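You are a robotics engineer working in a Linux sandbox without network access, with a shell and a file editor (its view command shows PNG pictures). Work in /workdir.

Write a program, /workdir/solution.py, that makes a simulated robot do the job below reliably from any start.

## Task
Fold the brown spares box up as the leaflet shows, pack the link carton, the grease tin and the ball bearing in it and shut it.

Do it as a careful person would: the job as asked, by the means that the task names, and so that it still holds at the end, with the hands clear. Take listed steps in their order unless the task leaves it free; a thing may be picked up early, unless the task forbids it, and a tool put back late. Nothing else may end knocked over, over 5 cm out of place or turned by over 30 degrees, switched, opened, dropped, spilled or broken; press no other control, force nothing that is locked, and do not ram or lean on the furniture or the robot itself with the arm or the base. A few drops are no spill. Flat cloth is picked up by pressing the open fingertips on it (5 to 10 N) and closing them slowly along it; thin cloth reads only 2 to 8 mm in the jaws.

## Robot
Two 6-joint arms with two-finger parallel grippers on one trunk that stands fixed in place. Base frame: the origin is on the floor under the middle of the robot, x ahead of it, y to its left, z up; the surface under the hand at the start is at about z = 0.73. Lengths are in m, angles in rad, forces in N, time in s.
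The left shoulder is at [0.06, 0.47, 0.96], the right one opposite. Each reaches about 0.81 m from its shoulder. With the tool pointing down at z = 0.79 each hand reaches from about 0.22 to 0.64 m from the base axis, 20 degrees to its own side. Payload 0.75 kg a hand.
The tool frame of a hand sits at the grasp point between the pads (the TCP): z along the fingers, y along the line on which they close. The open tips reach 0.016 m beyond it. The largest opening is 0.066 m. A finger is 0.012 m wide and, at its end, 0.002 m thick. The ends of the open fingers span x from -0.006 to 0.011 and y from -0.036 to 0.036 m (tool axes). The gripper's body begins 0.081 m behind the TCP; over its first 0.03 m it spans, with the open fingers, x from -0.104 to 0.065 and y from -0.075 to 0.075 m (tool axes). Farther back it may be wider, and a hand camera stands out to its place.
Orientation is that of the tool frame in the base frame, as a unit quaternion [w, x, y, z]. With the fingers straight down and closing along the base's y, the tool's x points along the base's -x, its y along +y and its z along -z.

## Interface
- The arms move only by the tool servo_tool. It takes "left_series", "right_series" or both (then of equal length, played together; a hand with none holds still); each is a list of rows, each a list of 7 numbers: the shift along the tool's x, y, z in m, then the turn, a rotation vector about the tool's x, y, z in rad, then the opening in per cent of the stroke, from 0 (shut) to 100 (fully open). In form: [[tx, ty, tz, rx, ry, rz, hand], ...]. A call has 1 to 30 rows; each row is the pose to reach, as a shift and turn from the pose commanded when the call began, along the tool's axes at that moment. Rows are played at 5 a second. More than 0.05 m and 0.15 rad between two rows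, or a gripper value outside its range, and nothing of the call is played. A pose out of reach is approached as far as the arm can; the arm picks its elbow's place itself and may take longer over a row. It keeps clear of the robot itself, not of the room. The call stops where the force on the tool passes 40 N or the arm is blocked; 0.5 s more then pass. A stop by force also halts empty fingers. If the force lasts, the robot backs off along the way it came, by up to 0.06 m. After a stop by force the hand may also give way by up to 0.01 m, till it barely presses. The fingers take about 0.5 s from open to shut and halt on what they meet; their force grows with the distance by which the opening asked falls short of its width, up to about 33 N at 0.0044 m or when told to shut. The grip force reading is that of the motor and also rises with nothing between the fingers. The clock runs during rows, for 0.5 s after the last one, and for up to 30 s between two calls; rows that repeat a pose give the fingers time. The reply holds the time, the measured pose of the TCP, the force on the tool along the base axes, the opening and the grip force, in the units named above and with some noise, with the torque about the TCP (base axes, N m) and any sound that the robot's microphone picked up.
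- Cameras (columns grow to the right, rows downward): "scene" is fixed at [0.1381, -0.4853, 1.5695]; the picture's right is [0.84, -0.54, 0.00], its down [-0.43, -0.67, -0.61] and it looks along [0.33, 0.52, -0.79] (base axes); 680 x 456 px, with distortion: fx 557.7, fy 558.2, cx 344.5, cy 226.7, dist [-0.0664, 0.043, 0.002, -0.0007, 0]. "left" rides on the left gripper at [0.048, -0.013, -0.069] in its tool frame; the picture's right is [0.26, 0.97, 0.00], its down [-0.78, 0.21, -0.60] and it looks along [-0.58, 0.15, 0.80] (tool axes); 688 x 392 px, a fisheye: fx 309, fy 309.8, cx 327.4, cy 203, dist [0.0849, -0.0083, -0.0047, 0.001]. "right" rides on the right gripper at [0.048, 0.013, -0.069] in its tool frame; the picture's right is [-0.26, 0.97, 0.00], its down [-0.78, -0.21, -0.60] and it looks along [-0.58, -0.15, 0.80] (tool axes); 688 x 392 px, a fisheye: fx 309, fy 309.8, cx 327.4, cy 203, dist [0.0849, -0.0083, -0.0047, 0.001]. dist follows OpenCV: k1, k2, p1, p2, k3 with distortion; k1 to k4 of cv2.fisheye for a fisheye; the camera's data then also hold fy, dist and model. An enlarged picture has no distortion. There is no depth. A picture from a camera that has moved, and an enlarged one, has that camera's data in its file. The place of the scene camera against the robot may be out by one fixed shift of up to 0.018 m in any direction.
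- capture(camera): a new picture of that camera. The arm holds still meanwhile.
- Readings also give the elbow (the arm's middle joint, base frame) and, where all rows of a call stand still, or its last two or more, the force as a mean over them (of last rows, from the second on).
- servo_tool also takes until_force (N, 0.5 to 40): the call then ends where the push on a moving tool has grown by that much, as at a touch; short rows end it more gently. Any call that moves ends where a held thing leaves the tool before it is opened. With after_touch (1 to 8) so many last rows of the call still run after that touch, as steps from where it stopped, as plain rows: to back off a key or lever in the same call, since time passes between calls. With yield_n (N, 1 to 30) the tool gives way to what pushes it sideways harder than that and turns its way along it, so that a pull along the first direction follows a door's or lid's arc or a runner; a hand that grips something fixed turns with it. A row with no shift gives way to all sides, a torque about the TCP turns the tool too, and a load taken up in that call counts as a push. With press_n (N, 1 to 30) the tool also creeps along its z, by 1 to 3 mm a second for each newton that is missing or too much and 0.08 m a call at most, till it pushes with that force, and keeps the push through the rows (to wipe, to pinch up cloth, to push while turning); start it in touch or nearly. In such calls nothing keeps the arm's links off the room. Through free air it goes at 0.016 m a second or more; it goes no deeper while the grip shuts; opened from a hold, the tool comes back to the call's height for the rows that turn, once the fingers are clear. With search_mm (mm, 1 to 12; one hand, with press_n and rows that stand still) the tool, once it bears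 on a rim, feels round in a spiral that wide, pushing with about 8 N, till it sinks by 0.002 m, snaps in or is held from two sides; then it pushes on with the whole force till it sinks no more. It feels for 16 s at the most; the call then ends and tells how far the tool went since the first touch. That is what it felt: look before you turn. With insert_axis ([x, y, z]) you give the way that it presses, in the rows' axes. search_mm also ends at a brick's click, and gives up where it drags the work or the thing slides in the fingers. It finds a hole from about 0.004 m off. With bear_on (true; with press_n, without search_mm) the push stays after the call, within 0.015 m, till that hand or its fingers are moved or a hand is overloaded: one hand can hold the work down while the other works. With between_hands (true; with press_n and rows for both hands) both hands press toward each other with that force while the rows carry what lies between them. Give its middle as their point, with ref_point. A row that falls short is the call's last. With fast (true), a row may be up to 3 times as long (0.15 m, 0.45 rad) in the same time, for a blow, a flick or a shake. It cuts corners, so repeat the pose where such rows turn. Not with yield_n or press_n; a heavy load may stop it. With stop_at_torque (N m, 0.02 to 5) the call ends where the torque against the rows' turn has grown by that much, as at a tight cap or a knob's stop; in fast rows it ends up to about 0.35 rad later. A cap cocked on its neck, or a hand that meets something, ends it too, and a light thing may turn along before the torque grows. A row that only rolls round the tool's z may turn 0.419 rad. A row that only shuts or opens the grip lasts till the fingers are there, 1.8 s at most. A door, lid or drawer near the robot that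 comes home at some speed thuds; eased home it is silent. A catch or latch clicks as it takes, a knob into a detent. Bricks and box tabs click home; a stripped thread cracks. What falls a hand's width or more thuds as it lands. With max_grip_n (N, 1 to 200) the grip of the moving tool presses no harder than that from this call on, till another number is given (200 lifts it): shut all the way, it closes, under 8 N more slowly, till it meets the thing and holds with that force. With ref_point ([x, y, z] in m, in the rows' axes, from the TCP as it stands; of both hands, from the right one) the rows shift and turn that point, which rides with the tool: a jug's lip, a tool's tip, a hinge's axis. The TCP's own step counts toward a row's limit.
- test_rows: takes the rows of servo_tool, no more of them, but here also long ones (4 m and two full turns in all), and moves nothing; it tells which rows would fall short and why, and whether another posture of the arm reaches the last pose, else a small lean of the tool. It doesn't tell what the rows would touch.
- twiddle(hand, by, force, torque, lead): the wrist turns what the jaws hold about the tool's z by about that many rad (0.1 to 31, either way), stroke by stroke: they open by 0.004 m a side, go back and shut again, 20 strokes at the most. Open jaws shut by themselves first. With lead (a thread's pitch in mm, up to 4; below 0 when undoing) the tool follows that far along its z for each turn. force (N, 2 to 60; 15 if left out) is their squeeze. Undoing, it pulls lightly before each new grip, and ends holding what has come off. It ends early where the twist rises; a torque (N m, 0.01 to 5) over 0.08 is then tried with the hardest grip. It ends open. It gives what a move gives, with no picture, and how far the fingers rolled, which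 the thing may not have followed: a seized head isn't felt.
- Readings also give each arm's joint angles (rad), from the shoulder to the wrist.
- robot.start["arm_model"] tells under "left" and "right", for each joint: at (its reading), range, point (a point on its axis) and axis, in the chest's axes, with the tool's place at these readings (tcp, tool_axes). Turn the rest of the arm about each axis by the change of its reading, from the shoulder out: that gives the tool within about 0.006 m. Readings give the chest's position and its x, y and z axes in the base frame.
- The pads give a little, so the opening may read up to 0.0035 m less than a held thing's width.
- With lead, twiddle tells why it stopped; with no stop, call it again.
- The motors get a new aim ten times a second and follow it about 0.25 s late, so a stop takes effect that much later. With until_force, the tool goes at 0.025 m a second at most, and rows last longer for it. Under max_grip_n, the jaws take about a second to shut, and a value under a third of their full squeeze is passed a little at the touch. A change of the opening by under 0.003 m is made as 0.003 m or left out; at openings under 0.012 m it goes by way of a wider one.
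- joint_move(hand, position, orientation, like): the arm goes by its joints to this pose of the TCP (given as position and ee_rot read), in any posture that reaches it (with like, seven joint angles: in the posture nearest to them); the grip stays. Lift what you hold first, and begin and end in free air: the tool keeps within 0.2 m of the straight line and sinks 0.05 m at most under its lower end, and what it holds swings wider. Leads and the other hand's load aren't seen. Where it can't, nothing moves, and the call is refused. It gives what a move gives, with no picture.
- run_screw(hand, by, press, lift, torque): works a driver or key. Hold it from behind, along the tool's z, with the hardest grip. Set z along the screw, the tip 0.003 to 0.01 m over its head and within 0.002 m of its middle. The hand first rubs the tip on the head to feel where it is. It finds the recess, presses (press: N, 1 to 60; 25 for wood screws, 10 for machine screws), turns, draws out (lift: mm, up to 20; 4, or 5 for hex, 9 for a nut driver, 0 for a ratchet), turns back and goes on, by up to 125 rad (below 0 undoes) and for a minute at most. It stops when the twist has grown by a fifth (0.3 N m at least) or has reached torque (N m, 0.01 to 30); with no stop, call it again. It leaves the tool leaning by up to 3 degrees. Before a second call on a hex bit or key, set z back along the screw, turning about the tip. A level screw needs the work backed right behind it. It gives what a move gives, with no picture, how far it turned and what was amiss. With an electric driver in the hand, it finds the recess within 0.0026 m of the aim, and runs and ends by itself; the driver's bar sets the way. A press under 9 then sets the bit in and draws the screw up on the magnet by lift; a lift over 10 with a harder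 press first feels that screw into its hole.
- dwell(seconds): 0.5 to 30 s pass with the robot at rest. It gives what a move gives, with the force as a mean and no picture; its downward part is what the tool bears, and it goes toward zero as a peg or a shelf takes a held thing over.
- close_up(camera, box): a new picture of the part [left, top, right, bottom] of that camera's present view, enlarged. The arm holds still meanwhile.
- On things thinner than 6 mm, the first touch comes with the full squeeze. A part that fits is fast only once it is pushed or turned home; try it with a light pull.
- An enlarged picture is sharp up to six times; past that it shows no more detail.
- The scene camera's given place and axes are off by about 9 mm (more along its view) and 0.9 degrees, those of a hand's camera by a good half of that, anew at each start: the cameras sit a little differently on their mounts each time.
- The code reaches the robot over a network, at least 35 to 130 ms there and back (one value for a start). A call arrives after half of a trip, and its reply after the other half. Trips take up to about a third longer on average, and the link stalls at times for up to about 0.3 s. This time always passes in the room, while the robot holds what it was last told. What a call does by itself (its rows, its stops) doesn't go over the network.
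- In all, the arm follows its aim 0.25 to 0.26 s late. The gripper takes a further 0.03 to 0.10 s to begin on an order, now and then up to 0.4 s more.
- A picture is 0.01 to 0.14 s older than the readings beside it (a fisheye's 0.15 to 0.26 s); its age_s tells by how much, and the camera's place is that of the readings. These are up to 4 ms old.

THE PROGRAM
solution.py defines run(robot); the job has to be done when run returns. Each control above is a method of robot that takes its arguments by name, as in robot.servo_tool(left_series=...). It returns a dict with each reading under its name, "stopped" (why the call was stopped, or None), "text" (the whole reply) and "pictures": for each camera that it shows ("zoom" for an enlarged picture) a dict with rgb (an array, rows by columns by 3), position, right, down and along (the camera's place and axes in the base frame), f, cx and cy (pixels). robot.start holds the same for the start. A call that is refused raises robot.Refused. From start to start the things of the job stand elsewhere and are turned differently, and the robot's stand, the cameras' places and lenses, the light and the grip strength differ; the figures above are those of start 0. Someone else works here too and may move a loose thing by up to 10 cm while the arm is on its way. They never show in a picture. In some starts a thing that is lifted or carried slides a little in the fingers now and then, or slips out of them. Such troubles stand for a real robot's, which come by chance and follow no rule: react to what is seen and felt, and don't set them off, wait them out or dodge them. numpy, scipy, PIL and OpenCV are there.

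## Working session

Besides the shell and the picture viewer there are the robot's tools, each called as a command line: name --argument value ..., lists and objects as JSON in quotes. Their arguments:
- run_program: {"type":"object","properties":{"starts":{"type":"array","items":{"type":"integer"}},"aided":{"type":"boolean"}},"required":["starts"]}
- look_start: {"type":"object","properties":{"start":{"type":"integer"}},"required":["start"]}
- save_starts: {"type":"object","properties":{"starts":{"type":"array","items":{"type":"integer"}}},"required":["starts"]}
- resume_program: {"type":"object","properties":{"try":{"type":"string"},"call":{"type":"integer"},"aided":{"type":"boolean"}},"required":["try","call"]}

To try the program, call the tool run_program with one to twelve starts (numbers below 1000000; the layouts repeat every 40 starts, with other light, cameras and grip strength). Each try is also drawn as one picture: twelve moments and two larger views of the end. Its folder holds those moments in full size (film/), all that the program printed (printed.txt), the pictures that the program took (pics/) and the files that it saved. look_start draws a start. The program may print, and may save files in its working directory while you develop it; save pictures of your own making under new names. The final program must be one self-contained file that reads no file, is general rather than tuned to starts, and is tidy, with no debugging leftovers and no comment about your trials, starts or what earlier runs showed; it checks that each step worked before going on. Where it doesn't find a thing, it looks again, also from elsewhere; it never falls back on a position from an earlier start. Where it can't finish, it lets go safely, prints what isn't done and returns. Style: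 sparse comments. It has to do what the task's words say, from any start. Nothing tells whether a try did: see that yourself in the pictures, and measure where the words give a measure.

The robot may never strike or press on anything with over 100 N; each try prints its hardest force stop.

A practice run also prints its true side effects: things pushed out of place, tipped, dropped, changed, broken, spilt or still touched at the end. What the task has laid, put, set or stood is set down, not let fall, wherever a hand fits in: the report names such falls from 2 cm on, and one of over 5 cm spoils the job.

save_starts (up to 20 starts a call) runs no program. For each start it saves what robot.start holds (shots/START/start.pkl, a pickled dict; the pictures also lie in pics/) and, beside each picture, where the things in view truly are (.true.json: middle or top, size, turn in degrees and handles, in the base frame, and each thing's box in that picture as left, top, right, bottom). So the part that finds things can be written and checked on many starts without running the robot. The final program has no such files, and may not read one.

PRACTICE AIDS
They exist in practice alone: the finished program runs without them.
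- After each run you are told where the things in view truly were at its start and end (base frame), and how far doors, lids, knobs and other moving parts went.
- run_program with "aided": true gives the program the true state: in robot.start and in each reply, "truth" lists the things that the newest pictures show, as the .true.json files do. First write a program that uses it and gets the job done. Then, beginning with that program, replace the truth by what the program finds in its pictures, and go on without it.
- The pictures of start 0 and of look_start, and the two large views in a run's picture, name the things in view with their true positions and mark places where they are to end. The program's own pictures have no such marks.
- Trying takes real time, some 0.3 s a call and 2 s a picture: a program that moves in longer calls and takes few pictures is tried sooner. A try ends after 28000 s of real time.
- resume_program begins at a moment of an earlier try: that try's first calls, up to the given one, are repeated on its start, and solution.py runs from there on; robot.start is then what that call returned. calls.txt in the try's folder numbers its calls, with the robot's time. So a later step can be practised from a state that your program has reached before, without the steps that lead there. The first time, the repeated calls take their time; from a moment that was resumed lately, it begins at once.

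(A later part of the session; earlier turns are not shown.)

```bash
cd /workdir; cat dev/rig.py dev/moves.py
```

```text
HANDS = ('left', 'right')
STROKE = 0.066
DOWN = np.array([0.0, 0.0, -1.0])
STIFFNESS = np.array([68.0, 240.0, 220.0, 60.0, 130.0, 30.0])
SAG = np.array([0, 2.23, 2.5, 10.7, 6.3, 0]) / 1000
PLAY = np.array([4.8, 3.0, 5.7, 2.7, 2.4, 5.4]) / 1000
DRAG = np.array([0, 1.14, 0.7, 0, 0, 0]) / 1000


class Trouble(Exception):
    pass


def stride(A, B, step, turn):
    return max(np.linalg.norm(A[:3, 3] - B[:3, 3]) / step, np.linalg.norm(rotvec(A[:3, :3].T @ B[:3, :3])) / turn)


def subdivide(rows, sizes):
    counts = np.maximum(np.ceil(sizes - 0.02), 1)
    return [(blend(A, B, s), a + (b - a) * s, e + (f - e) * s)
            for (A, a, e), (B, b, f), n in zip(rows, rows[1:], counts) for s in np.arange(1, n + 1) / n]


class Arm:
    """Turns true poses of a hand into the poses that its readings and orders use, and back."""

    def __init__(self, start, hand):
        self.hand = hand
        self.chain = Chain(start, hand)
        self.offset, self.lean, self.trim = np.zeros((3, 6))
        self.mount, self.lens = MOUNT[hand], Camera(start['pictures'][hand])
        self.read(start)
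        self.resume(start)
        self.grip, self.gentle = self.gap, False

    def read(self, reply):
        h = self.hand
        self.q = self.chain.solve(read_pose(reply, h), np.array(reply[h + '_joint angles'])[self.chain.used])[0]
        self.gap = reply[h + '_finger_gap']
        self.force = np.array(reply[h + '_force'])  # dev

    def resume(self, reply):
        self.cmd, self.goal, self.push, self.adrift = read_pose(reply, self.hand), self.pose(), np.zeros(3), True

    def pose(self):
        return self.chain.forward(self.q + self.offset)[0]

    def orders(self, rows):
        """For rows of true pose, opening and push: what to ask of the soft joints, with a lead for their sag and friction."""
        out, lean, cmd = [], self.lean, self.cmd
        q = last = self.q + self.offset
        for T, gap, push in rows:
            q, miss = self.chain.solve(T, q)
            if miss > 0.004:
                raise Trouble(f'the {self.hand} hand cannot reach {T[:3, 3].round(3)}')
            torque, weight = self.chain.jacobian(q)[1][:3].T @ push, self.chain.weight(q)
            want = q + torque / STIFFNESS
            lean = np.clip(lean + (want - last) / 0.002, -1, 1)
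            q_cmd = want - self.offset + self.trim - SAG * weight + lean * (PLAY + DRAG * np.abs(weight - torque))
            before, cmd = cmd, self.chain.forward(q_cmd)[0]
            size = max(stride(before, cmd, 0.047, 0.142), np.abs(want - last).max() / 0.17)
            out.append(dict(cmd=cmd, lean=lean, goal=T, grip=gap, push=push, size=size))
            last = want
        return out


class Rig:
    clicks = 0

    def __init__(self, robot):
        self.robot = robot
        self.arms = {h: Arm(robot.start, h) for h in HANDS}
        self.reply = robot.start

    @property
    def mishaps(self):
        return Trouble, self.robot.Refused, ValueError

    def listen(self, reply):
        self.clicks += sum(line.count('click') for line in reply['text'].splitlines() if line.startswith('heard'))
        return reply

    def take(self, reply):
        self.reply = self.listen(reply)
        for arm in self.arms.values():
            arm.read(reply)

    def anchor(self, hand):
        """Gives the present order once more in absolute terms, so that later shifts count from a known pose."""
        arm = self.arms[hand]
        x, y, z, w = Rot.from_matrix(arm.cmd[:3, :3]).as_quat().tolist()
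        self.take(self.robot.joint_move(hand=hand, position=arm.cmd[:3, 3].tolist(), orientation=[w, x, y, z],
                                        like=self.reply[hand + '_joint angles']))
        arm.adrift = False

    def grip_limit(self, hands, grip):
        """A limit on the grip is lifted only once the jaws have let go: told to shut, they would squeeze in full."""
        arms = [self.arms[h] for h in hands]
        if not grip and not any(arm.gentle and arm.grip > 0 for arm in arms):
            return {}
        for arm in arms:
            arm.gentle = bool(grip)
        return dict(max_grip_n=grip or 200)

    def play(self, paths, step=0.025, turn=0.1, hold=0, grip=None, carrying=False):
        """Moves the hands through equally long lists of (true pose, opening in m, push in N)."""
        rows = {}
        for h, path in paths.items():
            rows[h] = [(self.arms[h].goal, self.arms[h].grip, self.arms[h].push)]
            for T, gap, push in path:
                rows[h].append((T, rows[h][-1][1] if gap is None else gap, np.zeros(3) if push is None else np.array(push, float)))
        sizes = [[max(stride(A, B, step, turn), 0.1) + np.linalg.norm(f - e) / 6 for (A, _, e), (B, _, f) in zip(r, r[1:])] for r in rows.values()]
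        rows = {h: subdivide(r, np.max(sizes, 0)) + r[-1:] * hold for h, r in rows.items()}
        while rows[h]:
            sizes = np.max([[o['size'] for o in self.arms[h].orders(r)] for h, r in rows.items()], 0)
            rows = {h: subdivide([(self.arms[h].goal, self.arms[h].grip, self.arms[h].push)] + r, sizes) for h, r in rows.items()}
            orders = {h: self.arms[h].orders(r[:30]) for h, r in rows.items()}
            series = {}
            for h in paths:
                steps = [(inv(self.arms[h].cmd) @ o['cmd'], o['grip']) for o in orders[h]]
                series[h + '_series'] = [[*D[:3, 3].tolist(), *rotvec(D[:3, :3]).tolist(), float(np.clip(100 * gap / STROKE, 0, 100))]
                                         for D, gap in steps]
            reply = self.robot.servo_tool(**series, **self.grip_limit(paths, grip))
            short = re.search(r'.*out of reach.*', reply['text'])
            stop = reply['stopped'] or (short[0] if short else '')
            row = re.search(r'row (\d+)', stop)
            done = min(int(row[1]), len(orders[h])) if row else len(orders[h])
            self.take(reply)
            for h in paths:
                vars(self.arms[h]).update(orders[h][done - 1])
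                if stop:
                    self.arms[h].resume(reply)
            if stop and (carrying or 'left the tool' not in stop):
                raise Trouble(stop)
            rows = {h: r[min(done, len(r) - bool(stop)):] for h, r in rows.items()}

    def move(self, hand, *goals, gap=None, push=None, **options):
        self.play({hand: [g if isinstance(g, tuple) else (g, gap, push) for g in goals]}, **options)

    def settle(self, hand, T, gap=None, tolerance=0.0015, tries=2, **options):
        """Goes to a pose in free air and takes out what the arm lags."""
        arm = self.arms[hand]
        self.move(hand, T, gap=gap, **options)
        for _ in range(tries):
            if np.linalg.norm(T[:3, 3] - arm.pose()[:3, 3]) < tolerance:
                break
            arm.trim = arm.trim + 0.6 * (arm.chain.solve(T, arm.q)[0] - arm.q - arm.offset)
            self.move(hand, T)

    def hand_picture(self, hand):
        cam, arm = Camera(self.listen(self.robot.capture(camera=hand))['pictures'][hand]), self.arms[hand]
        cam.T, cam.hidden = arm.pose() @ arm.mount, finger_shadow(cam, arm.mount, arm.gap)
        return cam
AX, AY = np.array([1.0, 0.0, 0.0]), np.array([0.0, 1.0, 0.0])
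WRIST, REACH = 0.216, 0.555
FRICTION = 0.42
ACROSS = {'left': AX, 'right': -AX}


def stance(close, tilt=0.0, lean=0.0):
    """Tool axes that close along close, with the hand tilted to its camera's side and then leant toward close."""
    R = axes(DOWN, close)
    return rot(np.cross(UP, close), lean) @ rot(np.cross(UP, R[:, 0]), tilt) @ R


def fingertip(R, k, gap):
    """From the TCP to the middle of finger k's end (0: between the fingers), at the height of its lower corner."""
    return R @ [0.0033, k * gap / 2, TIP] - UP * 0.00485 * abs(R[2, 0])


class Hands(Rig):
    """Moves that are given in mm in the box's frame."""
    holder = None

    def at(self, p, R, k=0, gap=0.0):
        return self.box @ frame(R, np.asarray(p, float) / 1000 - fingertip(R, k, gap))

    def tip(self, hand, k=0):
        T = inv(self.box) @ self.arms[hand].pose()
        return (T[:3, 3] + fingertip(T[:3, :3], k, self.arms[hand].gap)) * 1000

    def force(self, f):
        return self.box[:3, :3] @ np.asarray(f, float)

    def reaches(self, hand, T):
        """Whether the arm gets to a pose with a little to spare."""
        arm = self.arms[hand]
        beyond = frame(p=0.005 * (DOWN + unit(T[:3, 3] - arm.chain.shoulder))) @ T
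        return arm.chain.solve(beyond, arm.q + arm.offset)[1] < 0.001

    def above(self, hand, T, height):
        """A pose raised to this height over the table, and drawn in where the arm would be at full stretch."""
        T = frame(T[:3, :3], [*T[:2, 3], max(TABLE + height, T[2, 3])])
        d = apply(T, [0, 0, TIP - WRIST]) - self.arms[hand].chain.shoulder
        return frame(p=-unit(d * [1, 1, 0]) * max(np.linalg.norm(d) - 0.595, 0)) @ T

    def travel(self, hand, T, gap=None, height=0.11):
        """Up, across and down to a pose."""
        arm = self.arms[hand]
        if np.linalg.norm(arm.goal[:2, 3] - T[:2, 3]) < 0.012:
            height = 0
        up, over = (self.above(hand, A, height) for A in (arm.goal, T))
        arm.trim = np.zeros(6)
        if arm.adrift:
            self.move(hand, up)
            self.anchor(hand)
        self.move(hand, (up, None, None), (over, gap, None), (T, gap, None), step=0.03, turn=0.12)

    def park(self, *hands):
        for hand in hands:
            if not np.allclose(self.arms[hand].goal, PARK[hand]):
                self.travel(hand, PARK[hand], STROKE, 0.16)

    def press(self, hand, T, force, gap=None):
        """Sets the fingertips down where T expects the surface, and bears on it."""
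        arm = self.arms[hand]
        self.travel(hand, frame(p=UP * 0.025) @ T, gap)
        self.settle(hand, frame(p=UP * 0.007) @ T)
        self.move(hand, frame(p=DOWN * 0.002) @ T, step=0.005, hold=1)
        C = frame(T[:3, :3], arm.pose()[:3, 3])
        if force:
            self.move(hand, C, push=DOWN * force, hold=1)
        return C

    def lift_off(self, hand, by=0.02):
        arm = self.arms[hand]
        C = frame(arm.goal[:3, :3], arm.pose()[:3, 3])
        self.move(hand, C, frame(p=UP * by) @ C, step=0.012)

    def let_go(self):
        """The holding hand leaves the box along its fingers."""
        if self.holder:
            hand, self.holder = self.holder[0], None
            self.lift_off(hand, 0.008)
            self.move(hand, self.arms[hand].goal @ frame(p=[0, 0, -0.03]), step=0.015)

    def back_off(self):
        """Both hands let go of whatever they touch."""
        holding, self.holder = self.holder and self.holder[0], None
        for hand in sorted(HANDS, key=lambda h: h == holding):
            arm = self.arms[hand]
            T = arm.pose()
            if T[2, 3] < TABLE + 0.2:
                with suppress(*self.mishaps):
                    self.move(hand, T, gap=min(arm.gap + 0.012, STROKE), hold=2)
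                with suppress(*self.mishaps):
                    self.move(hand, T @ frame(p=[0, 0, -0.04]), step=0.012)

    def attempt(self, act, *args):
        """Does something that may be stopped on the way; the next look tells what came of it."""
        try:
            act(*args)
        except self.mishaps as trouble:
            self.note(f'TROUBLE {trouble!r}')
            self.back_off()

    def shove(self, jobs):
        """Slides what the fingertips bear on till they truly are there. jobs: for each hand, its goal and how hard it bears down."""
        def miss(hand):
            return (jobs[hand][0] - self.arms[hand].pose())[:3, 3] * [1, 1, 0]

        aims = {h: goal for h, (goal, _) in jobs.items()}
        ways = {h: miss(h) / max(np.linalg.norm(miss(h)), 0.012) for h in jobs}
        for _ in range(3):
            self.play({h: [(aims[h], None, jobs[h][1] * (DOWN + FRICTION * ways[h]))] for h in jobs}, step=0.012, turn=0.04, hold=1)
            self.note('    shove miss ' + ' '.join(f'{(miss(h) * 1000).round()[:2]} F {self.arms[h].force}' for h in jobs))
            if all(miss(h) @ ways[h] < 0.003 for h in jobs):
                break
            aims = {h: frame(p=np.clip(miss(h), -0.015, 0.015)) @ aims[h] for h in jobs}

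    def drag(self, goal):
        """Slides the box under the left fingertips. To turn it, the right hand has to help."""
        tilt = max(self.least_tilt('left', apply(B, [0, 0.175, 0]), AX, 16) for B in (self.box, goal))
        self.hold('left', (0, 175), stance(AX, tilt), 18, STROKE)
        left = self.holder
        if np.linalg.norm((goal - self.box)[:2, 3]) > 0.004:
            self.shove({'left': (planar(*goal[:2, 3], yaw_of(self.box)) @ inv(left[2]), 18)})
            self.follow()
        walled = 'front' not in self.loose
        if abs(yaw_of(inv(goal) @ self.box)) > 2 and (walled or self.angles['bend'] < 40):
            if walled:
                self.grip_front()
            elif self.angles['side-'] < 30:
                spot = apply(self.box, [0, -0.105, 0])
                close = np.cross(self.arms['right'].chain.shoulder - spot, UP)
                self.hold('right', (0, -105), self.box[:3, :3].T @ stance(close, self.least_tilt('right', spot, close)), 18)
            else:
                self.hold('right', (0, -50), stance(-AX, 42), 18)
            self.shove({h: (goal @ inv(held), force) for h, force, held in (left, self.holder)})
            self.release_front() if walled else self.let_go()
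            self.holder = left
            self.follow()
        self.let_go()

    def grip_front(self, x=-30, tilt=35):
        R = stance(AY, tilt)
        self.travel('right', self.at([x, -83, 68], R), 0.035)
        self.settle('right', self.at([x, -83, 60], R))
        self.move('right', self.at([x, -83, 28], R), step=0.012, hold=1)
        self.move('right', self.arms['right'].goal, gap=0, hold=4, grip=20)
        self.holder = ('right', 4, inv(self.arms['right'].pose()) @ self.box)

    def release_front(self):
        self.holder = None
        self.move('right', self.arms['right'].goal, gap=0.03, hold=1)
        clear = self.arms['right'].goal @ frame(p=[0, 0, -0.045])
        self.move('right', clear, frame(p=[0, -0.1, 0]) @ clear)

    def least_tilt(self, hand, p, close, least=0):
        d = self.arms[hand].chain.shoulder - p
        return next((t for t in range(least, 44, 2) if np.linalg.norm(d + stance(close, t)[:, 2] * WRIST) < REACH), 44)

    def follow(self):
        hand, _, held = self.holder
        B = self.arms[hand].pose() @ held
        self.box = planar(*B[:2, 3], yaw_of(B))

    def pry(self, close, hinge, out, length, tilt, top, dip=2.7):
        """Raises a flat panel: one finger bears on the card behind the crease, the other squeezes the edge, and the hand rolls."""
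        arm, out = self.arms['left'], np.asarray(out, float)
        k = -int(np.sign(np.dot(close, out)))
        span = min(length + 19, 66) / 1000
        spot = np.r_[hinge, CARD] + (length + 3.5 - span * 1000) * out
        load = DOWN * 26 - self.force(out * 4)

        def pose(lean, gap):
            return self.at(spot, stance(close, tilt, k * lean), k, gap)

        self.press('left', pose(-dip, span), 0, span)
        spot = self.tip('left', k)
        self.move('left', pose(-dip, span), push=load, hold=1)
        self.move('left', pose(-dip, span - 0.002), gap=0, push=load, hold=3, grip=9)
        self.move('left', *[pose(0.1 * i - dip, span - 0.0035) for i in range(1, 9)], gap=0, push=load)
        spot, held = self.tip('left', k), arm.gap
        for leans, pace in (((4, 10, 16), 0.015), (np.linspace(25, top, 3), 0.035)):
            if arm.gap * 1000 < length + 3:
                break
            self.move('left', *[pose(a, held - 0.001 * length * (a / 140) ** 2) for a in leans], gap=0, push=load, turn=pace)
        R, rest = arm.goal[:3, :3], apply(self.box, self.tip('left', k) / 1000)
        gaps = np.linspace(arm.gap, STROKE, 4)
        self.move('left', *[(frame(R, rest - fingertip(R, k, a)), b, load) for a, b in zip(gaps, np.minimum(gaps + 0.002, STROKE))], hold=2)
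        self.lift_off('left', 0.03)

    def against(self, name, angles, spot, R, k=0, gap=0.0, level=False):
        """The pose in which finger k (0: both) just touches the outside of a panel, its tip level with a spot of it."""
        F = panel_frames(angles)[name]
        T = frame(R, apply(F, np.r_[spot, 0] / 1000) - R @ [0.0033, k * gap / 2, TIP])
        V = np.array([finger_hull(gap, side) for side in ([k] if k else [-1, 1])])
        s = np.linspace(0, 1, 40)[:, None, None, None]
        P = apply(inv(F) @ T, (V[:, :4] * (1 - s) + V[:, 4:8] * s).reshape(-1, 3))
        way = -unit(F[:3, 2] * [1, 1, not level])
        hull = ConvexHull(np.array(PANELS[name][3]) / 1000).equations
        faces = np.vstack([np.insert(hull, 2, 0, axis=1), [0, 0, -1, 0]])
        depth = -(P @ faces[:, :3].T + faces[:, 3])
        shift = (depth / np.maximum(faces[:, :3] @ F[:3, :3].T @ way, 1e-6))[depth[:, :-1].min(1) > 0].min(1).max()
        return self.box @ frame(p=shift * way) @ T

    def hold(self, hand, spot, R, force=20, gap=0.0):
        poses = [self.at([*spot, CARD], R @ rot(AY, tilt)) for tilt in (0, 2, -2, 4, -4, 6, -6)]
        self.press(hand, next((T for T in poses if self.reaches(hand, T)), poses[0]), force, gap)
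        self.holder = (hand, force, inv(self.arms[hand].pose()) @ self.box)

    def work(self, hand, rows, **options):
        """Moves one hand through rows of (pose, opening, push) while the holding hand bears against the push."""
        other, force, _ = self.holder
        stay = self.arms[other].goal
        self.play({hand: rows, other: [(stay, None, DOWN * force - (0 if f is None else f * [0.7, 0.7, 0])) for _, _, f in rows]}, **options)
        self.follow()
```

```bash
cd /workdir; cat dev/eyes.py dev/pack.py dev/job.py
```

```text
def table_edges(cams):
    """How far the table top reaches toward the robot (x) and to its right (y)."""
    x, y = np.arange(0.2, 0.62, 0.004), np.arange(-0.42, 0.2, 0.004)
    P = np.stack([*np.meshgrid(x, y, indexing='ij'), np.full((len(x), len(y)), TABLE)], -1)
    top = seen = 0
    for cam in cams:
        card, table = card_mask(cam.rgb)
        uv = cam.project(P)
        shown = in_picture(cam, uv) & (sample((cam.hidden | card).astype(np.float32), uv) < 0.5)
        top, seen = top + shown * sample(table.astype(np.float32), uv), seen + shown
    right = np.argmax(top[x > 0.38].sum(0) > 0.3 * seen[x > 0.38].sum(0) + 5)
    near = np.argmax(top[:, right + 3:].sum(1) > 0.6 * seen[:, right + 3:].sum(1) + 5)
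    return x[near], y[right]


class Eyes(Hands):
    def watch(self, focus, hands):
        """Pictures of the box from both ends, and from different sides of its middle."""
        target = np.clip(apply(self.box, [0, focus / 1000, 0.02]), [0.37, -0.14, 0], [0.46, 0.24, 1])
        rows = {}
        for h in hands:
            arm, k = self.arms[h], 1 if h == 'left' else -1
            aside = -0.085 if len(hands) == 1 else -0.15 if k * target[1] < 0 else -0.01
            up = self.above(h, arm.goal, 0.13)
            arm.trim = np.zeros(6)
            if arm.adrift:
                self.move(h, up)
                self.anchor(h)
            rows[h] = [(up, None, None), (watch_pose(arm, target, [aside, 0.22 * k, 0.25]), STROKE, None)]
        self.play(rows, step=0.035, turn=0.12, hold=1)
        cams = [self.hand_picture(h) for h in hands]
        if len(hands) == 2:
            self.play({h: [(PARK[h], STROKE, None)] for h in hands}, step=0.04, turn=0.12)
        return cams

    def look(self, focus=0, hands=HANDS):
        """Brings the box's place and angles up to date, with what the last step should have done as a second guess."""
        guesses = [self.angles] + [{**self.angles, **self.hoped}] * bool(self.hoped)
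        self.hoped = {}
        for aim in (focus, focus + 40, focus - 60, focus + 100):
            box, angles, fit = fit_box(self.watch(aim, hands), self.box, guesses, self.loose)
            self.note(f'    fit {fit:.2f}')
            if fit > 0.5:
                near = stride(box, self.box, 0.04, 0.2) < 1
                self.box, self.angles = box, angles
                if self.holder:
                    self.holder = (*self.holder[:2], inv(self.arms[self.holder[0]].pose()) @ box)
                if near:
                    return
        raise Trouble('the box is not to be seen')
def radius(name):
    return np.hypot(*THINGS[name]['size']) / 2 if name == CARTON else THINGS[name]['size'][0] / 2


def off_segment(p, a, b):
    t = np.clip((p - a) @ (b - a) / max((b - a) @ (b - a), 1e-9), 0, 1)
    return np.linalg.norm(p - a - np.multiply.outer(t, b - a), axis=-1)


def plan_rake(places, card, near, right):
    """The fewest straight slides, past the card and one another, that leave the things clear of the box's way and in easy reach."""
    names, r = list(places), [radius(n) for n in places]
    far, row = min(0.575, near + 0.29), max(right + 0.034, -0.24)
    xs = np.linspace(max(near + 0.045, 0.3), far - 0.012, 5)
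    spots = np.array([*places.values(), *[(x, row) for x in xs], *[(x, y) for x in xs[::2] for y in (-0.14, -0.07)], (far + 0.06, row)])

    def stowed(state):
        P = spots[list(state)]
        return all(P[i, 1] < max(row + 0.01, -0.205) and 0.275 < P[i, 0] < far and
                   all(np.linalg.norm(P[i] - P[j]) > r[i] + r[j] + 0.012 for j in range(i)) for i in range(len(P)))

    def passes(a, b, points, room):
        return off_segment(points, spots[a], spots[b]).min() >= min(room + 0.012, np.linalg.norm(points - spots[a], axis=1).min() - 0.002)

    queue, seen = [(0.0, tuple(range(len(names))), ())], set()
    while queue:
        cost, state, moves = heapq.heappop(queue)
        if state in seen:
            continue
        seen.add(state)
        if stowed(state):
            return [(names[i], spots[b]) for i, b in moves]
        for i, a in enumerate(state):
            for b in range(len(names), len(spots)):
                after = state[:i] + (b,) + state[i + 1:]
                if after not in seen and passes(a, b, card, r[i]) and all(passes(a, b, spots[[c]], r[i] + r[j]) for j, c in enumerate(state) if j != i):
                    heapq.heappush(queue, (cost + 0.3 + np.linalg.norm(spots[a] - spots[b]), after, moves + ((i, b),)))
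    return None


# Points on the table, and the right hand camera's offset from them.
OVERVIEWS = [((0.47, -0.2), (-0.06, -0.18, 0.29)), ((0.46, -0.24), (-0.18, -0.04, 0.28)), ((0.38, -0.04), (-0.1, -0.02, 0.3)),
             ((0.46, 0.0), (-0.06, -0.18, 0.29)), ((0.54, -0.04), (-0.18, -0.04, 0.28)), ((0.34, -0.08), (-0.1, -0.02, 0.3)),
             ((0.54, -0.2), (-0.18, -0.04, 0.28))]


class Packer(Eyes):
    def fingers_at(self, p, height, R):
        return frame(R, [*p[:2], TABLE + height] - fingertip(R, 0, 0))

    def overview(self, target, offset):
        self.travel('right', watch_pose(self.arms['right'], np.r_[target, TABLE + HEIGHT], offset), STROKE, 0.13)
        return self.hand_picture('right')

    def find_things(self, names, inside=False):
        """Looks from one place after another till all these things have been seen."""
        into_box = [(apply(self.box, [x, 0, 0])[:2], (-0.04, -0.08, 0.25)) for x in (0, 0.05)]
        found = {}
        for view in into_box + OVERVIEWS if inside else OVERVIEWS + into_box:
            cam = self.overview(*view)
            found.update({n: T for n in names if n not in found and (T := find_thing(cam, n, *self.edges)) is not None})
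            if len(found) == len(names):
                self.things.update(found)
                return
        raise Trouble('cannot find the ' + ' or the '.join(n for n in names if n not in found))

    def hover(self, name, stance_for):
        """Brings the open fingers over a thing and looks again. Gives its place and the stance, or None if it has moved."""
        T, R = self.things[name], stance_for(self.things[name])
        height = 0.075 if np.abs(apply(inv(self.box), T[:3, 3])[:2]).max() < 0.15 and self.angles['front'] > 12 else HEIGHT + 0.04
        self.travel('right', self.fingers_at(T[:3, 3], height, R) @ frame(p=[0.012, 0, 0]), STROKE, 0.085)
        seen = find_thing(self.hand_picture('right'), name, *self.edges)
        if seen is not None and np.linalg.norm((seen - T)[:2, 3]) < 0.012:
            return seen[:2, 3], stance_for(seen)
        return None

    def rake(self, name, goal):
        """Slides a thing over the table under two fingertips."""
        def tilted(T):
            close = np.cross(self.arms['right'].chain.shoulder - T[:3, 3], UP)
            return stance(close, max(self.least_tilt('right', p + UP * HEIGHT, close) for p in (T[:3, 3], np.r_[goal, TABLE])))

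        if found := self.hover(name, tilted):
            start, R = found
            C = self.press('right', self.fingers_at(start, HEIGHT, R), 5, 0.028)
            self.shove({'right': (frame(p=np.r_[goal - start, 0]) @ C, 6)})
            self.lift_off('right')

    def stow(self, names=tuple(THINGS)):
        """Slides the things out of the box's way and into easy reach."""
        for _ in range(10):
            self.find_things(names)
            card = apply(self.box, (placed_panels(np.eye(4), self.angles)[0, OWNER] @ SPOT[..., None])[:, :3, 0])[:, :2]
            plan = plan_rake({n: self.things[n][:2, 3] for n in names}, card, *self.edges)
            if not plan:
                return
            self.note(f'rake {plan[0][0]} {self.things[plan[0][0]][:2, 3].round(3)} {plan[0][1].round(2)}')
            self.attempt(self.rake, *plan[0])

    def holds(self, name):
        return abs(self.arms['right'].gap - THINGS[name]['size'][1]) < 0.005

    def carry(self, goal):
        """Takes what the right hand holds to a pose, just clear of the walls."""
        up, over, close = (frame(T[:3, :3], [*T[:2, 3], goal[2, 3] + z]) for T, z in ((self.arms['right'].goal, 0.066), (goal, 0.066), (goal, 0.024)))
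        self.move('right', up, over, step=0.015, turn=0.07, carrying=True)
        self.move('right', close, step=0.012, carrying=True)
        self.move('right', goal, step=0.006, hold=1, carrying=True)

    def put_in(self, name):
        arm, thing = self.arms['right'], THINGS[name]
        if found := self.hover(name, lambda T: stance(T[:3, 1] * np.sign(T[:3, 1] @ [-0.5, 0.87, 0]) if name == CARTON else AY, 12)):
            p, R = found
            source = self.fingers_at(p, 0.002, R)
            self.move('right', self.fingers_at(p, HEIGHT + 0.025, R))
            self.settle('right', self.fingers_at(p, HEIGHT + 0.008, R))
            self.move('right', source, step=0.008, hold=1)
            self.move('right', source, gap=0, hold=6, grip=thing['grip'])
            try:
                if self.holds(name):
                    self.carry(self.at([*thing['spot'], 4], stance(AY, 12)))
            except Trouble as trouble:
                self.note(f'CARRY {trouble}')
                if self.holds(name):
                    self.carry(source)
            self.move('right', arm.goal, gap=thing['size'][1] + 0.009, hold=2)
            self.move('right', self.above('right', arm.goal, 0.095), step=0.02)
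CREASE = 0.0016


class Job(Packer):
    def fold_up(self, name, along, R, gap, top, wait=0):
        """Over-bends a panel that already stands off the table. CREASE is a crease's torque per degree of the bend."""
        _, hinge, axis, outline, _ = PANELS[name]
        out = np.array([-axis[1], axis[0]])
        width = np.max((np.array(outline) - hinge) @ out)
        k, now = int(np.sign(R[:2, 1] @ out)), self.angles[name]

        def row(a, extra=0.7):
            spot = hinge + np.abs(axis) * along + out * (width - min(10 / np.sin(np.radians(min(a, 90))), 22))
            load = min(CREASE * a, 0.0034 * (a - now)) * 1000 / (width - 5) + extra * np.clip(a - 135, 0, 14)
            push = panel_frames({name: a})[name][:3, 2] * max(load, 0)
            return self.against(name, {name: a}, spot, R, k, gap, level=a < 90), gap, self.force(push)

        self.travel('left', frame(p=self.force([*out * 0.014, 0])) @ row(now)[0], gap)
        self.work('left', [row(a) for a in np.linspace(now, min(top, 110), 7)], step=0.01)
        self.work('left', [row(a) for a in np.linspace(min(top, 120), top, 4)], step=0.008, hold=1)
        if wait:
            self.take(self.robot.dwell(seconds=wait))
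        self.peek('top', 'left', k, 0.35, (0, 0 if name[0] == 's' else 240, 20))
        self.work('left', [row(a, 0) for a in np.linspace(top - 20, top - 55, 3)] + [(row(top - 85)[0], gap, None)], step=0.014)

    def nudge(self, name):
        """Pushes a side that has sagged outward back upright."""
        s = 1 if name[-1] == '+' else -1

        def row(a, load):
            return self.against(name, {name: a}, (s * 120, 20), stance(AX, 30 if s > 0 else 15, 2 * s), s, 0.04), 0.04, self.force([-s * load, 0, 0])

        clear = row(self.angles[name] - 16, 0)
        self.travel('left', clear[0], 0.04)
        self.work('left', [row(91, 2)], step=0.008, hold=3)
        self.work('left', [clear], step=0.008)

    def fold_ear(self, hand, name, top=140):
        """A pad pushes the ear in near the floor, where it hardly leans on the side; then the shut fingers over-bend it."""
        s, end = (1 if name[-1] == '+' else -1), (1 if name[0] == 'b' else -1)
        sense = int(ACROSS[hand][0])

        def row(a, load=1.0):
            angles = {**self.angles, name: a}
            late = np.clip((a - 40) / 50, 0, 1)
            R = stance(ACROSS[hand], 25 if hand == 'left' else 40, -sense * (2 + 14 * late * (s > 0)))
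            gap = 0.03 * np.clip((115 - a) / 30, 0, 1)
            spot = (s * (95 + 10 * late), end * (127 - 4 * late))
            T = self.against(name, angles, spot, R, s * sense * (a < 85), gap, level=True)
            return T, gap, self.force(panel_frames(angles)[name][:3, 2] * load * np.clip((a - now) / 50, 0, 1.5))

        now = self.angles[name]
        self.travel(hand, frame(p=self.force([s * 0.012, 0, 0])) @ row(now)[0], 0.03)
        self.work(hand, [row(a) for a in np.linspace(now, top, 12)], step=0.012, hold=2)
        self.peek('top', hand)
        self.work(hand, [(row(a, 0)[0], 0.0, None) for a in (115, 90)], step=0.016)
        self.move(hand, frame(p=self.force([0, end * 0.02, 0])) @ self.arms[hand].goal)

    def pinch_ear(self, name, tilt=25):
        """One finger takes the ear round till it can be squeezed flat against its side."""
        s, R = (1 if name[-1] == "+" else -1), stance(AX, tilt)

        def row(a):
            gap = (9 + 46 * np.sin(np.radians(a))) / 1000
            return self.against(name, {**self.angles, name: a}, (s * 100, 128), R, -s, gap, level=True), gap, None

        first = row(self.angles[name] - 12)
        self.travel('left', first[0], first[1])
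        self.work('left', [row(a) for a in (85, 105, 125, 145)], step=0.012)
        self.work('left', [(self.at([s * 78, 41, 20], R), 0.0, None)], step=0.008, hold=8, grip=10)
        self.peek('pinched', 'left', 0, 0.3, (0, 80, 30))
        self.work('left', [row(a) for a in (145, 120, 100, 80)], step=0.014)

    def crease_inner(self, x=-28, tilt=0):
        """Bends the inner wall's two stiff creases while the front wall is held flat."""
        def row(bend, lean, gap, reach, load, pull):
            angles = dict(top=0.7 * bend, inner=0.3 * bend)
            T = self.against('inner', angles, (x, -reach), stance(AY, tilt, -lean), -1, gap)
            return T, gap, self.force(panel_frames(angles)['inner'][:3, :3] @ [0, -pull, load])

        self.hold('left', (12, -110), stance(AX, 42), 25)
        edge = on_panel('inner', 0, -190, self.angles, 0) * 1000
        R = stance(AY, tilt, -44)
        self.travel('right', self.at([x, edge[1] - 9, 12], R, -1, 0.06), 0.06)
        self.settle('right', self.at([x, edge[1] - 7, 2.5], R, -1, 0.06))
        under = self.at([x, -170, 2.5], R, -1, 0.06), 0.06, None
        path = [(30, 48, 0.055, 159, 4, 0), (43, 48, 0.045, 160, 8, 4), (56, 48, 0.036, 161, 9, 5), (70, 48, 0.032, 162, 9, 5), (85, 48, 0.03, 163, 9, 5),
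                (100, 48, 0.03, 164, 9, 5), (120, 48, 0.03, 166, 9, 5), (135, 48, 0.028, 168, 9, 5)]
        self.work('right', [under] + [row(*p) for p in path], step=0.008, hold=2)
        self.peek('top', 'right', -1, 0.3, (0, -100, 30))
        self.work('right', [row(bend, 48, 0.03, 172, 0, 0) for bend in (110, 80, 55)], step=0.012)

    def lift_front(self, x=-10, tilt=20, top=76):
        """Takes the upright inner wall between the fingers and pulls the front wall off the table by it."""
        bend, inner = self.angles['bend'], self.angles['inner']

        def row(front, gap, load):
            slope = bend + front * (98 - bend) / top
            angles = dict(front=front, top=slope - front - inner, inner=inner)
            p = on_panel('inner', x, -170, angles) * 1000
            return self.at(p, stance(AY, tilt, slope - 90)), gap, self.force(panel_frames(angles)['front'][:3, 2] * load)

        start = row(self.angles['front'], 0.03, 0)[0]
        self.travel('right', start @ frame(p=[0, 0, -0.035]), 0.03)
        self.work('right', [(start, 0.03, None)], step=0.012)
        self.work('right', [(start, 0.0, None)], hold=4, grip=20)
        self.work('right', [row(a, 0.0, 5) for a in np.linspace(10, top, 6)], step=0.008, hold=1)
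        self.peek('lift', 'right', 0, 0.3, (0, -100, 30))
        self.work('right', [row(a, 0.0, 0) for a in (60, 38)], step=0.012)
        self.work('right', [row(38, 0.04, 0)], hold=1)
        self.move('right', row(38, 0.04, 0)[0] @ frame(p=[0, 0, -0.04]))

    def roll_in(self, x=-25, tilt=25):
        """The upper finger leans the inner wall over, the lower one stands the front up behind it; then they squeeze."""
        def row(front, slope, lean, spare, load):
            bend = slope - front
            angles = dict(front=front, top=min(0.8 * bend, 92), inner=max(0.2 * bend, bend - 92))
            F, R = panel_frames(angles), stance(AY, tilt * (1 - lean / 48), -lean)
            tip = on_panel('inner', x, -178, angles, 0)
            wall = (apply(F['front'], [[x / 1000, y, 0] for y in np.linspace(-0.138, -0.09, 49)]) - tip) @ R
            gap = np.clip(-wall[wall[:, 2] < max(wall[0, 2] + 1e-4, 0), 1].min() + spare / 1000, 0, STROKE)
            return self.against('inner', angles, (x, -178), R, 1, gap), gap, self.force(load)

        front, slope = self.angles['front'], self.angles['front'] + self.angles['bend']
        first = row(front, slope, 48, 30, (0, 0, 0))
        self.clicks = 0
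        self.travel('right', frame(p=self.force([0, -0.012, 0.012 * (slope > 130)])) @ first[0], first[1])
        start = [(front + 10, 122, 25, 1), (50, 140, 15, 2), (54, 154, 8, 3)]
        self.work('right', [first] + [row(max(f, front), max(a, slope), 48, spare, (0, 2, -down)) for f, a, spare, down in start], step=0.01)
        path = [(56, 157, 48, 0, (0, 3, -2)), (72, 159, 48, 0, (0, 4, -1)), (87, 163, 46, 0, (0, 5, 0)), (88, 178, 38, 0, (0, 4, -2)), (88, 195, 27, 0, (0, 4, -5)),
                (89, 215, 14, 0, (0, 3, -6)), (89, 238, 4, 0, (0, 3, -3)), (90, 258, 2, 0, (0, 3, 0)), (90, 270, 1, -2, (0, 3, 0))]
        for f, a, *rest in path:
            self.work('right', [row(max(f, front), max(a, slope), *rest)], step=0.008, hold=1)
            a in (163, 215, 270) and self.peek(str((f, a)), 'right', 1, 0.3, (0, -80, 40))

    def straddle_wall(self, x=-25, tilt=25):
        """Takes the rolled wall between the fingers afresh."""
        R = stance(AY, tilt, -1)
        self.travel('right', self.at([x, -91, 66], R, -1, 0.045), 0.045)
        self.work('right', [(self.at([x, -91, 21], R, -1, 0.045), 0.045, None), (self.at([x, -88, 21], R, -1, 0.008), 0.008, None)], step=0.008, hold=1)

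    def seat_wall(self, tilt=25):
        """Rocks the squeezed wall, so that the inner one slides down and its tabs find their slots."""
        low = self.tip('right', -1)
        for lean in (1, 6, 11, 4, -3, -8, -13, -16):
            T = self.at([low[0], -88, low[2]], stance(AY, tilt, -lean), -1, self.arms['right'].gap)
            if self.clicks < 2 and self.reaches('right', T):
                self.work('right', [(T, 0.0, self.force([0, 0, 4 * min(lean, 0) / 5]))], hold=2, turn=0.04)
        self.work('right', [(self.arms['right'].goal, 0.025, None)], hold=2)
        self.move('right', self.arms['right'].goal @ frame(p=[0, 0, -0.06]))
        self.peek('out', 'right', 1, 0.3, (0, -80, 40))

    def press_wall(self):
        """Presses the rolled wall down over each tab, and then square."""
        for x, force in ((-45, 15), (45, 15), (0, 29)):
            self.press('right', self.at([x, -81, 53], stance(AY, 25)), force, 0.0)
            self.lift_off('right')
```

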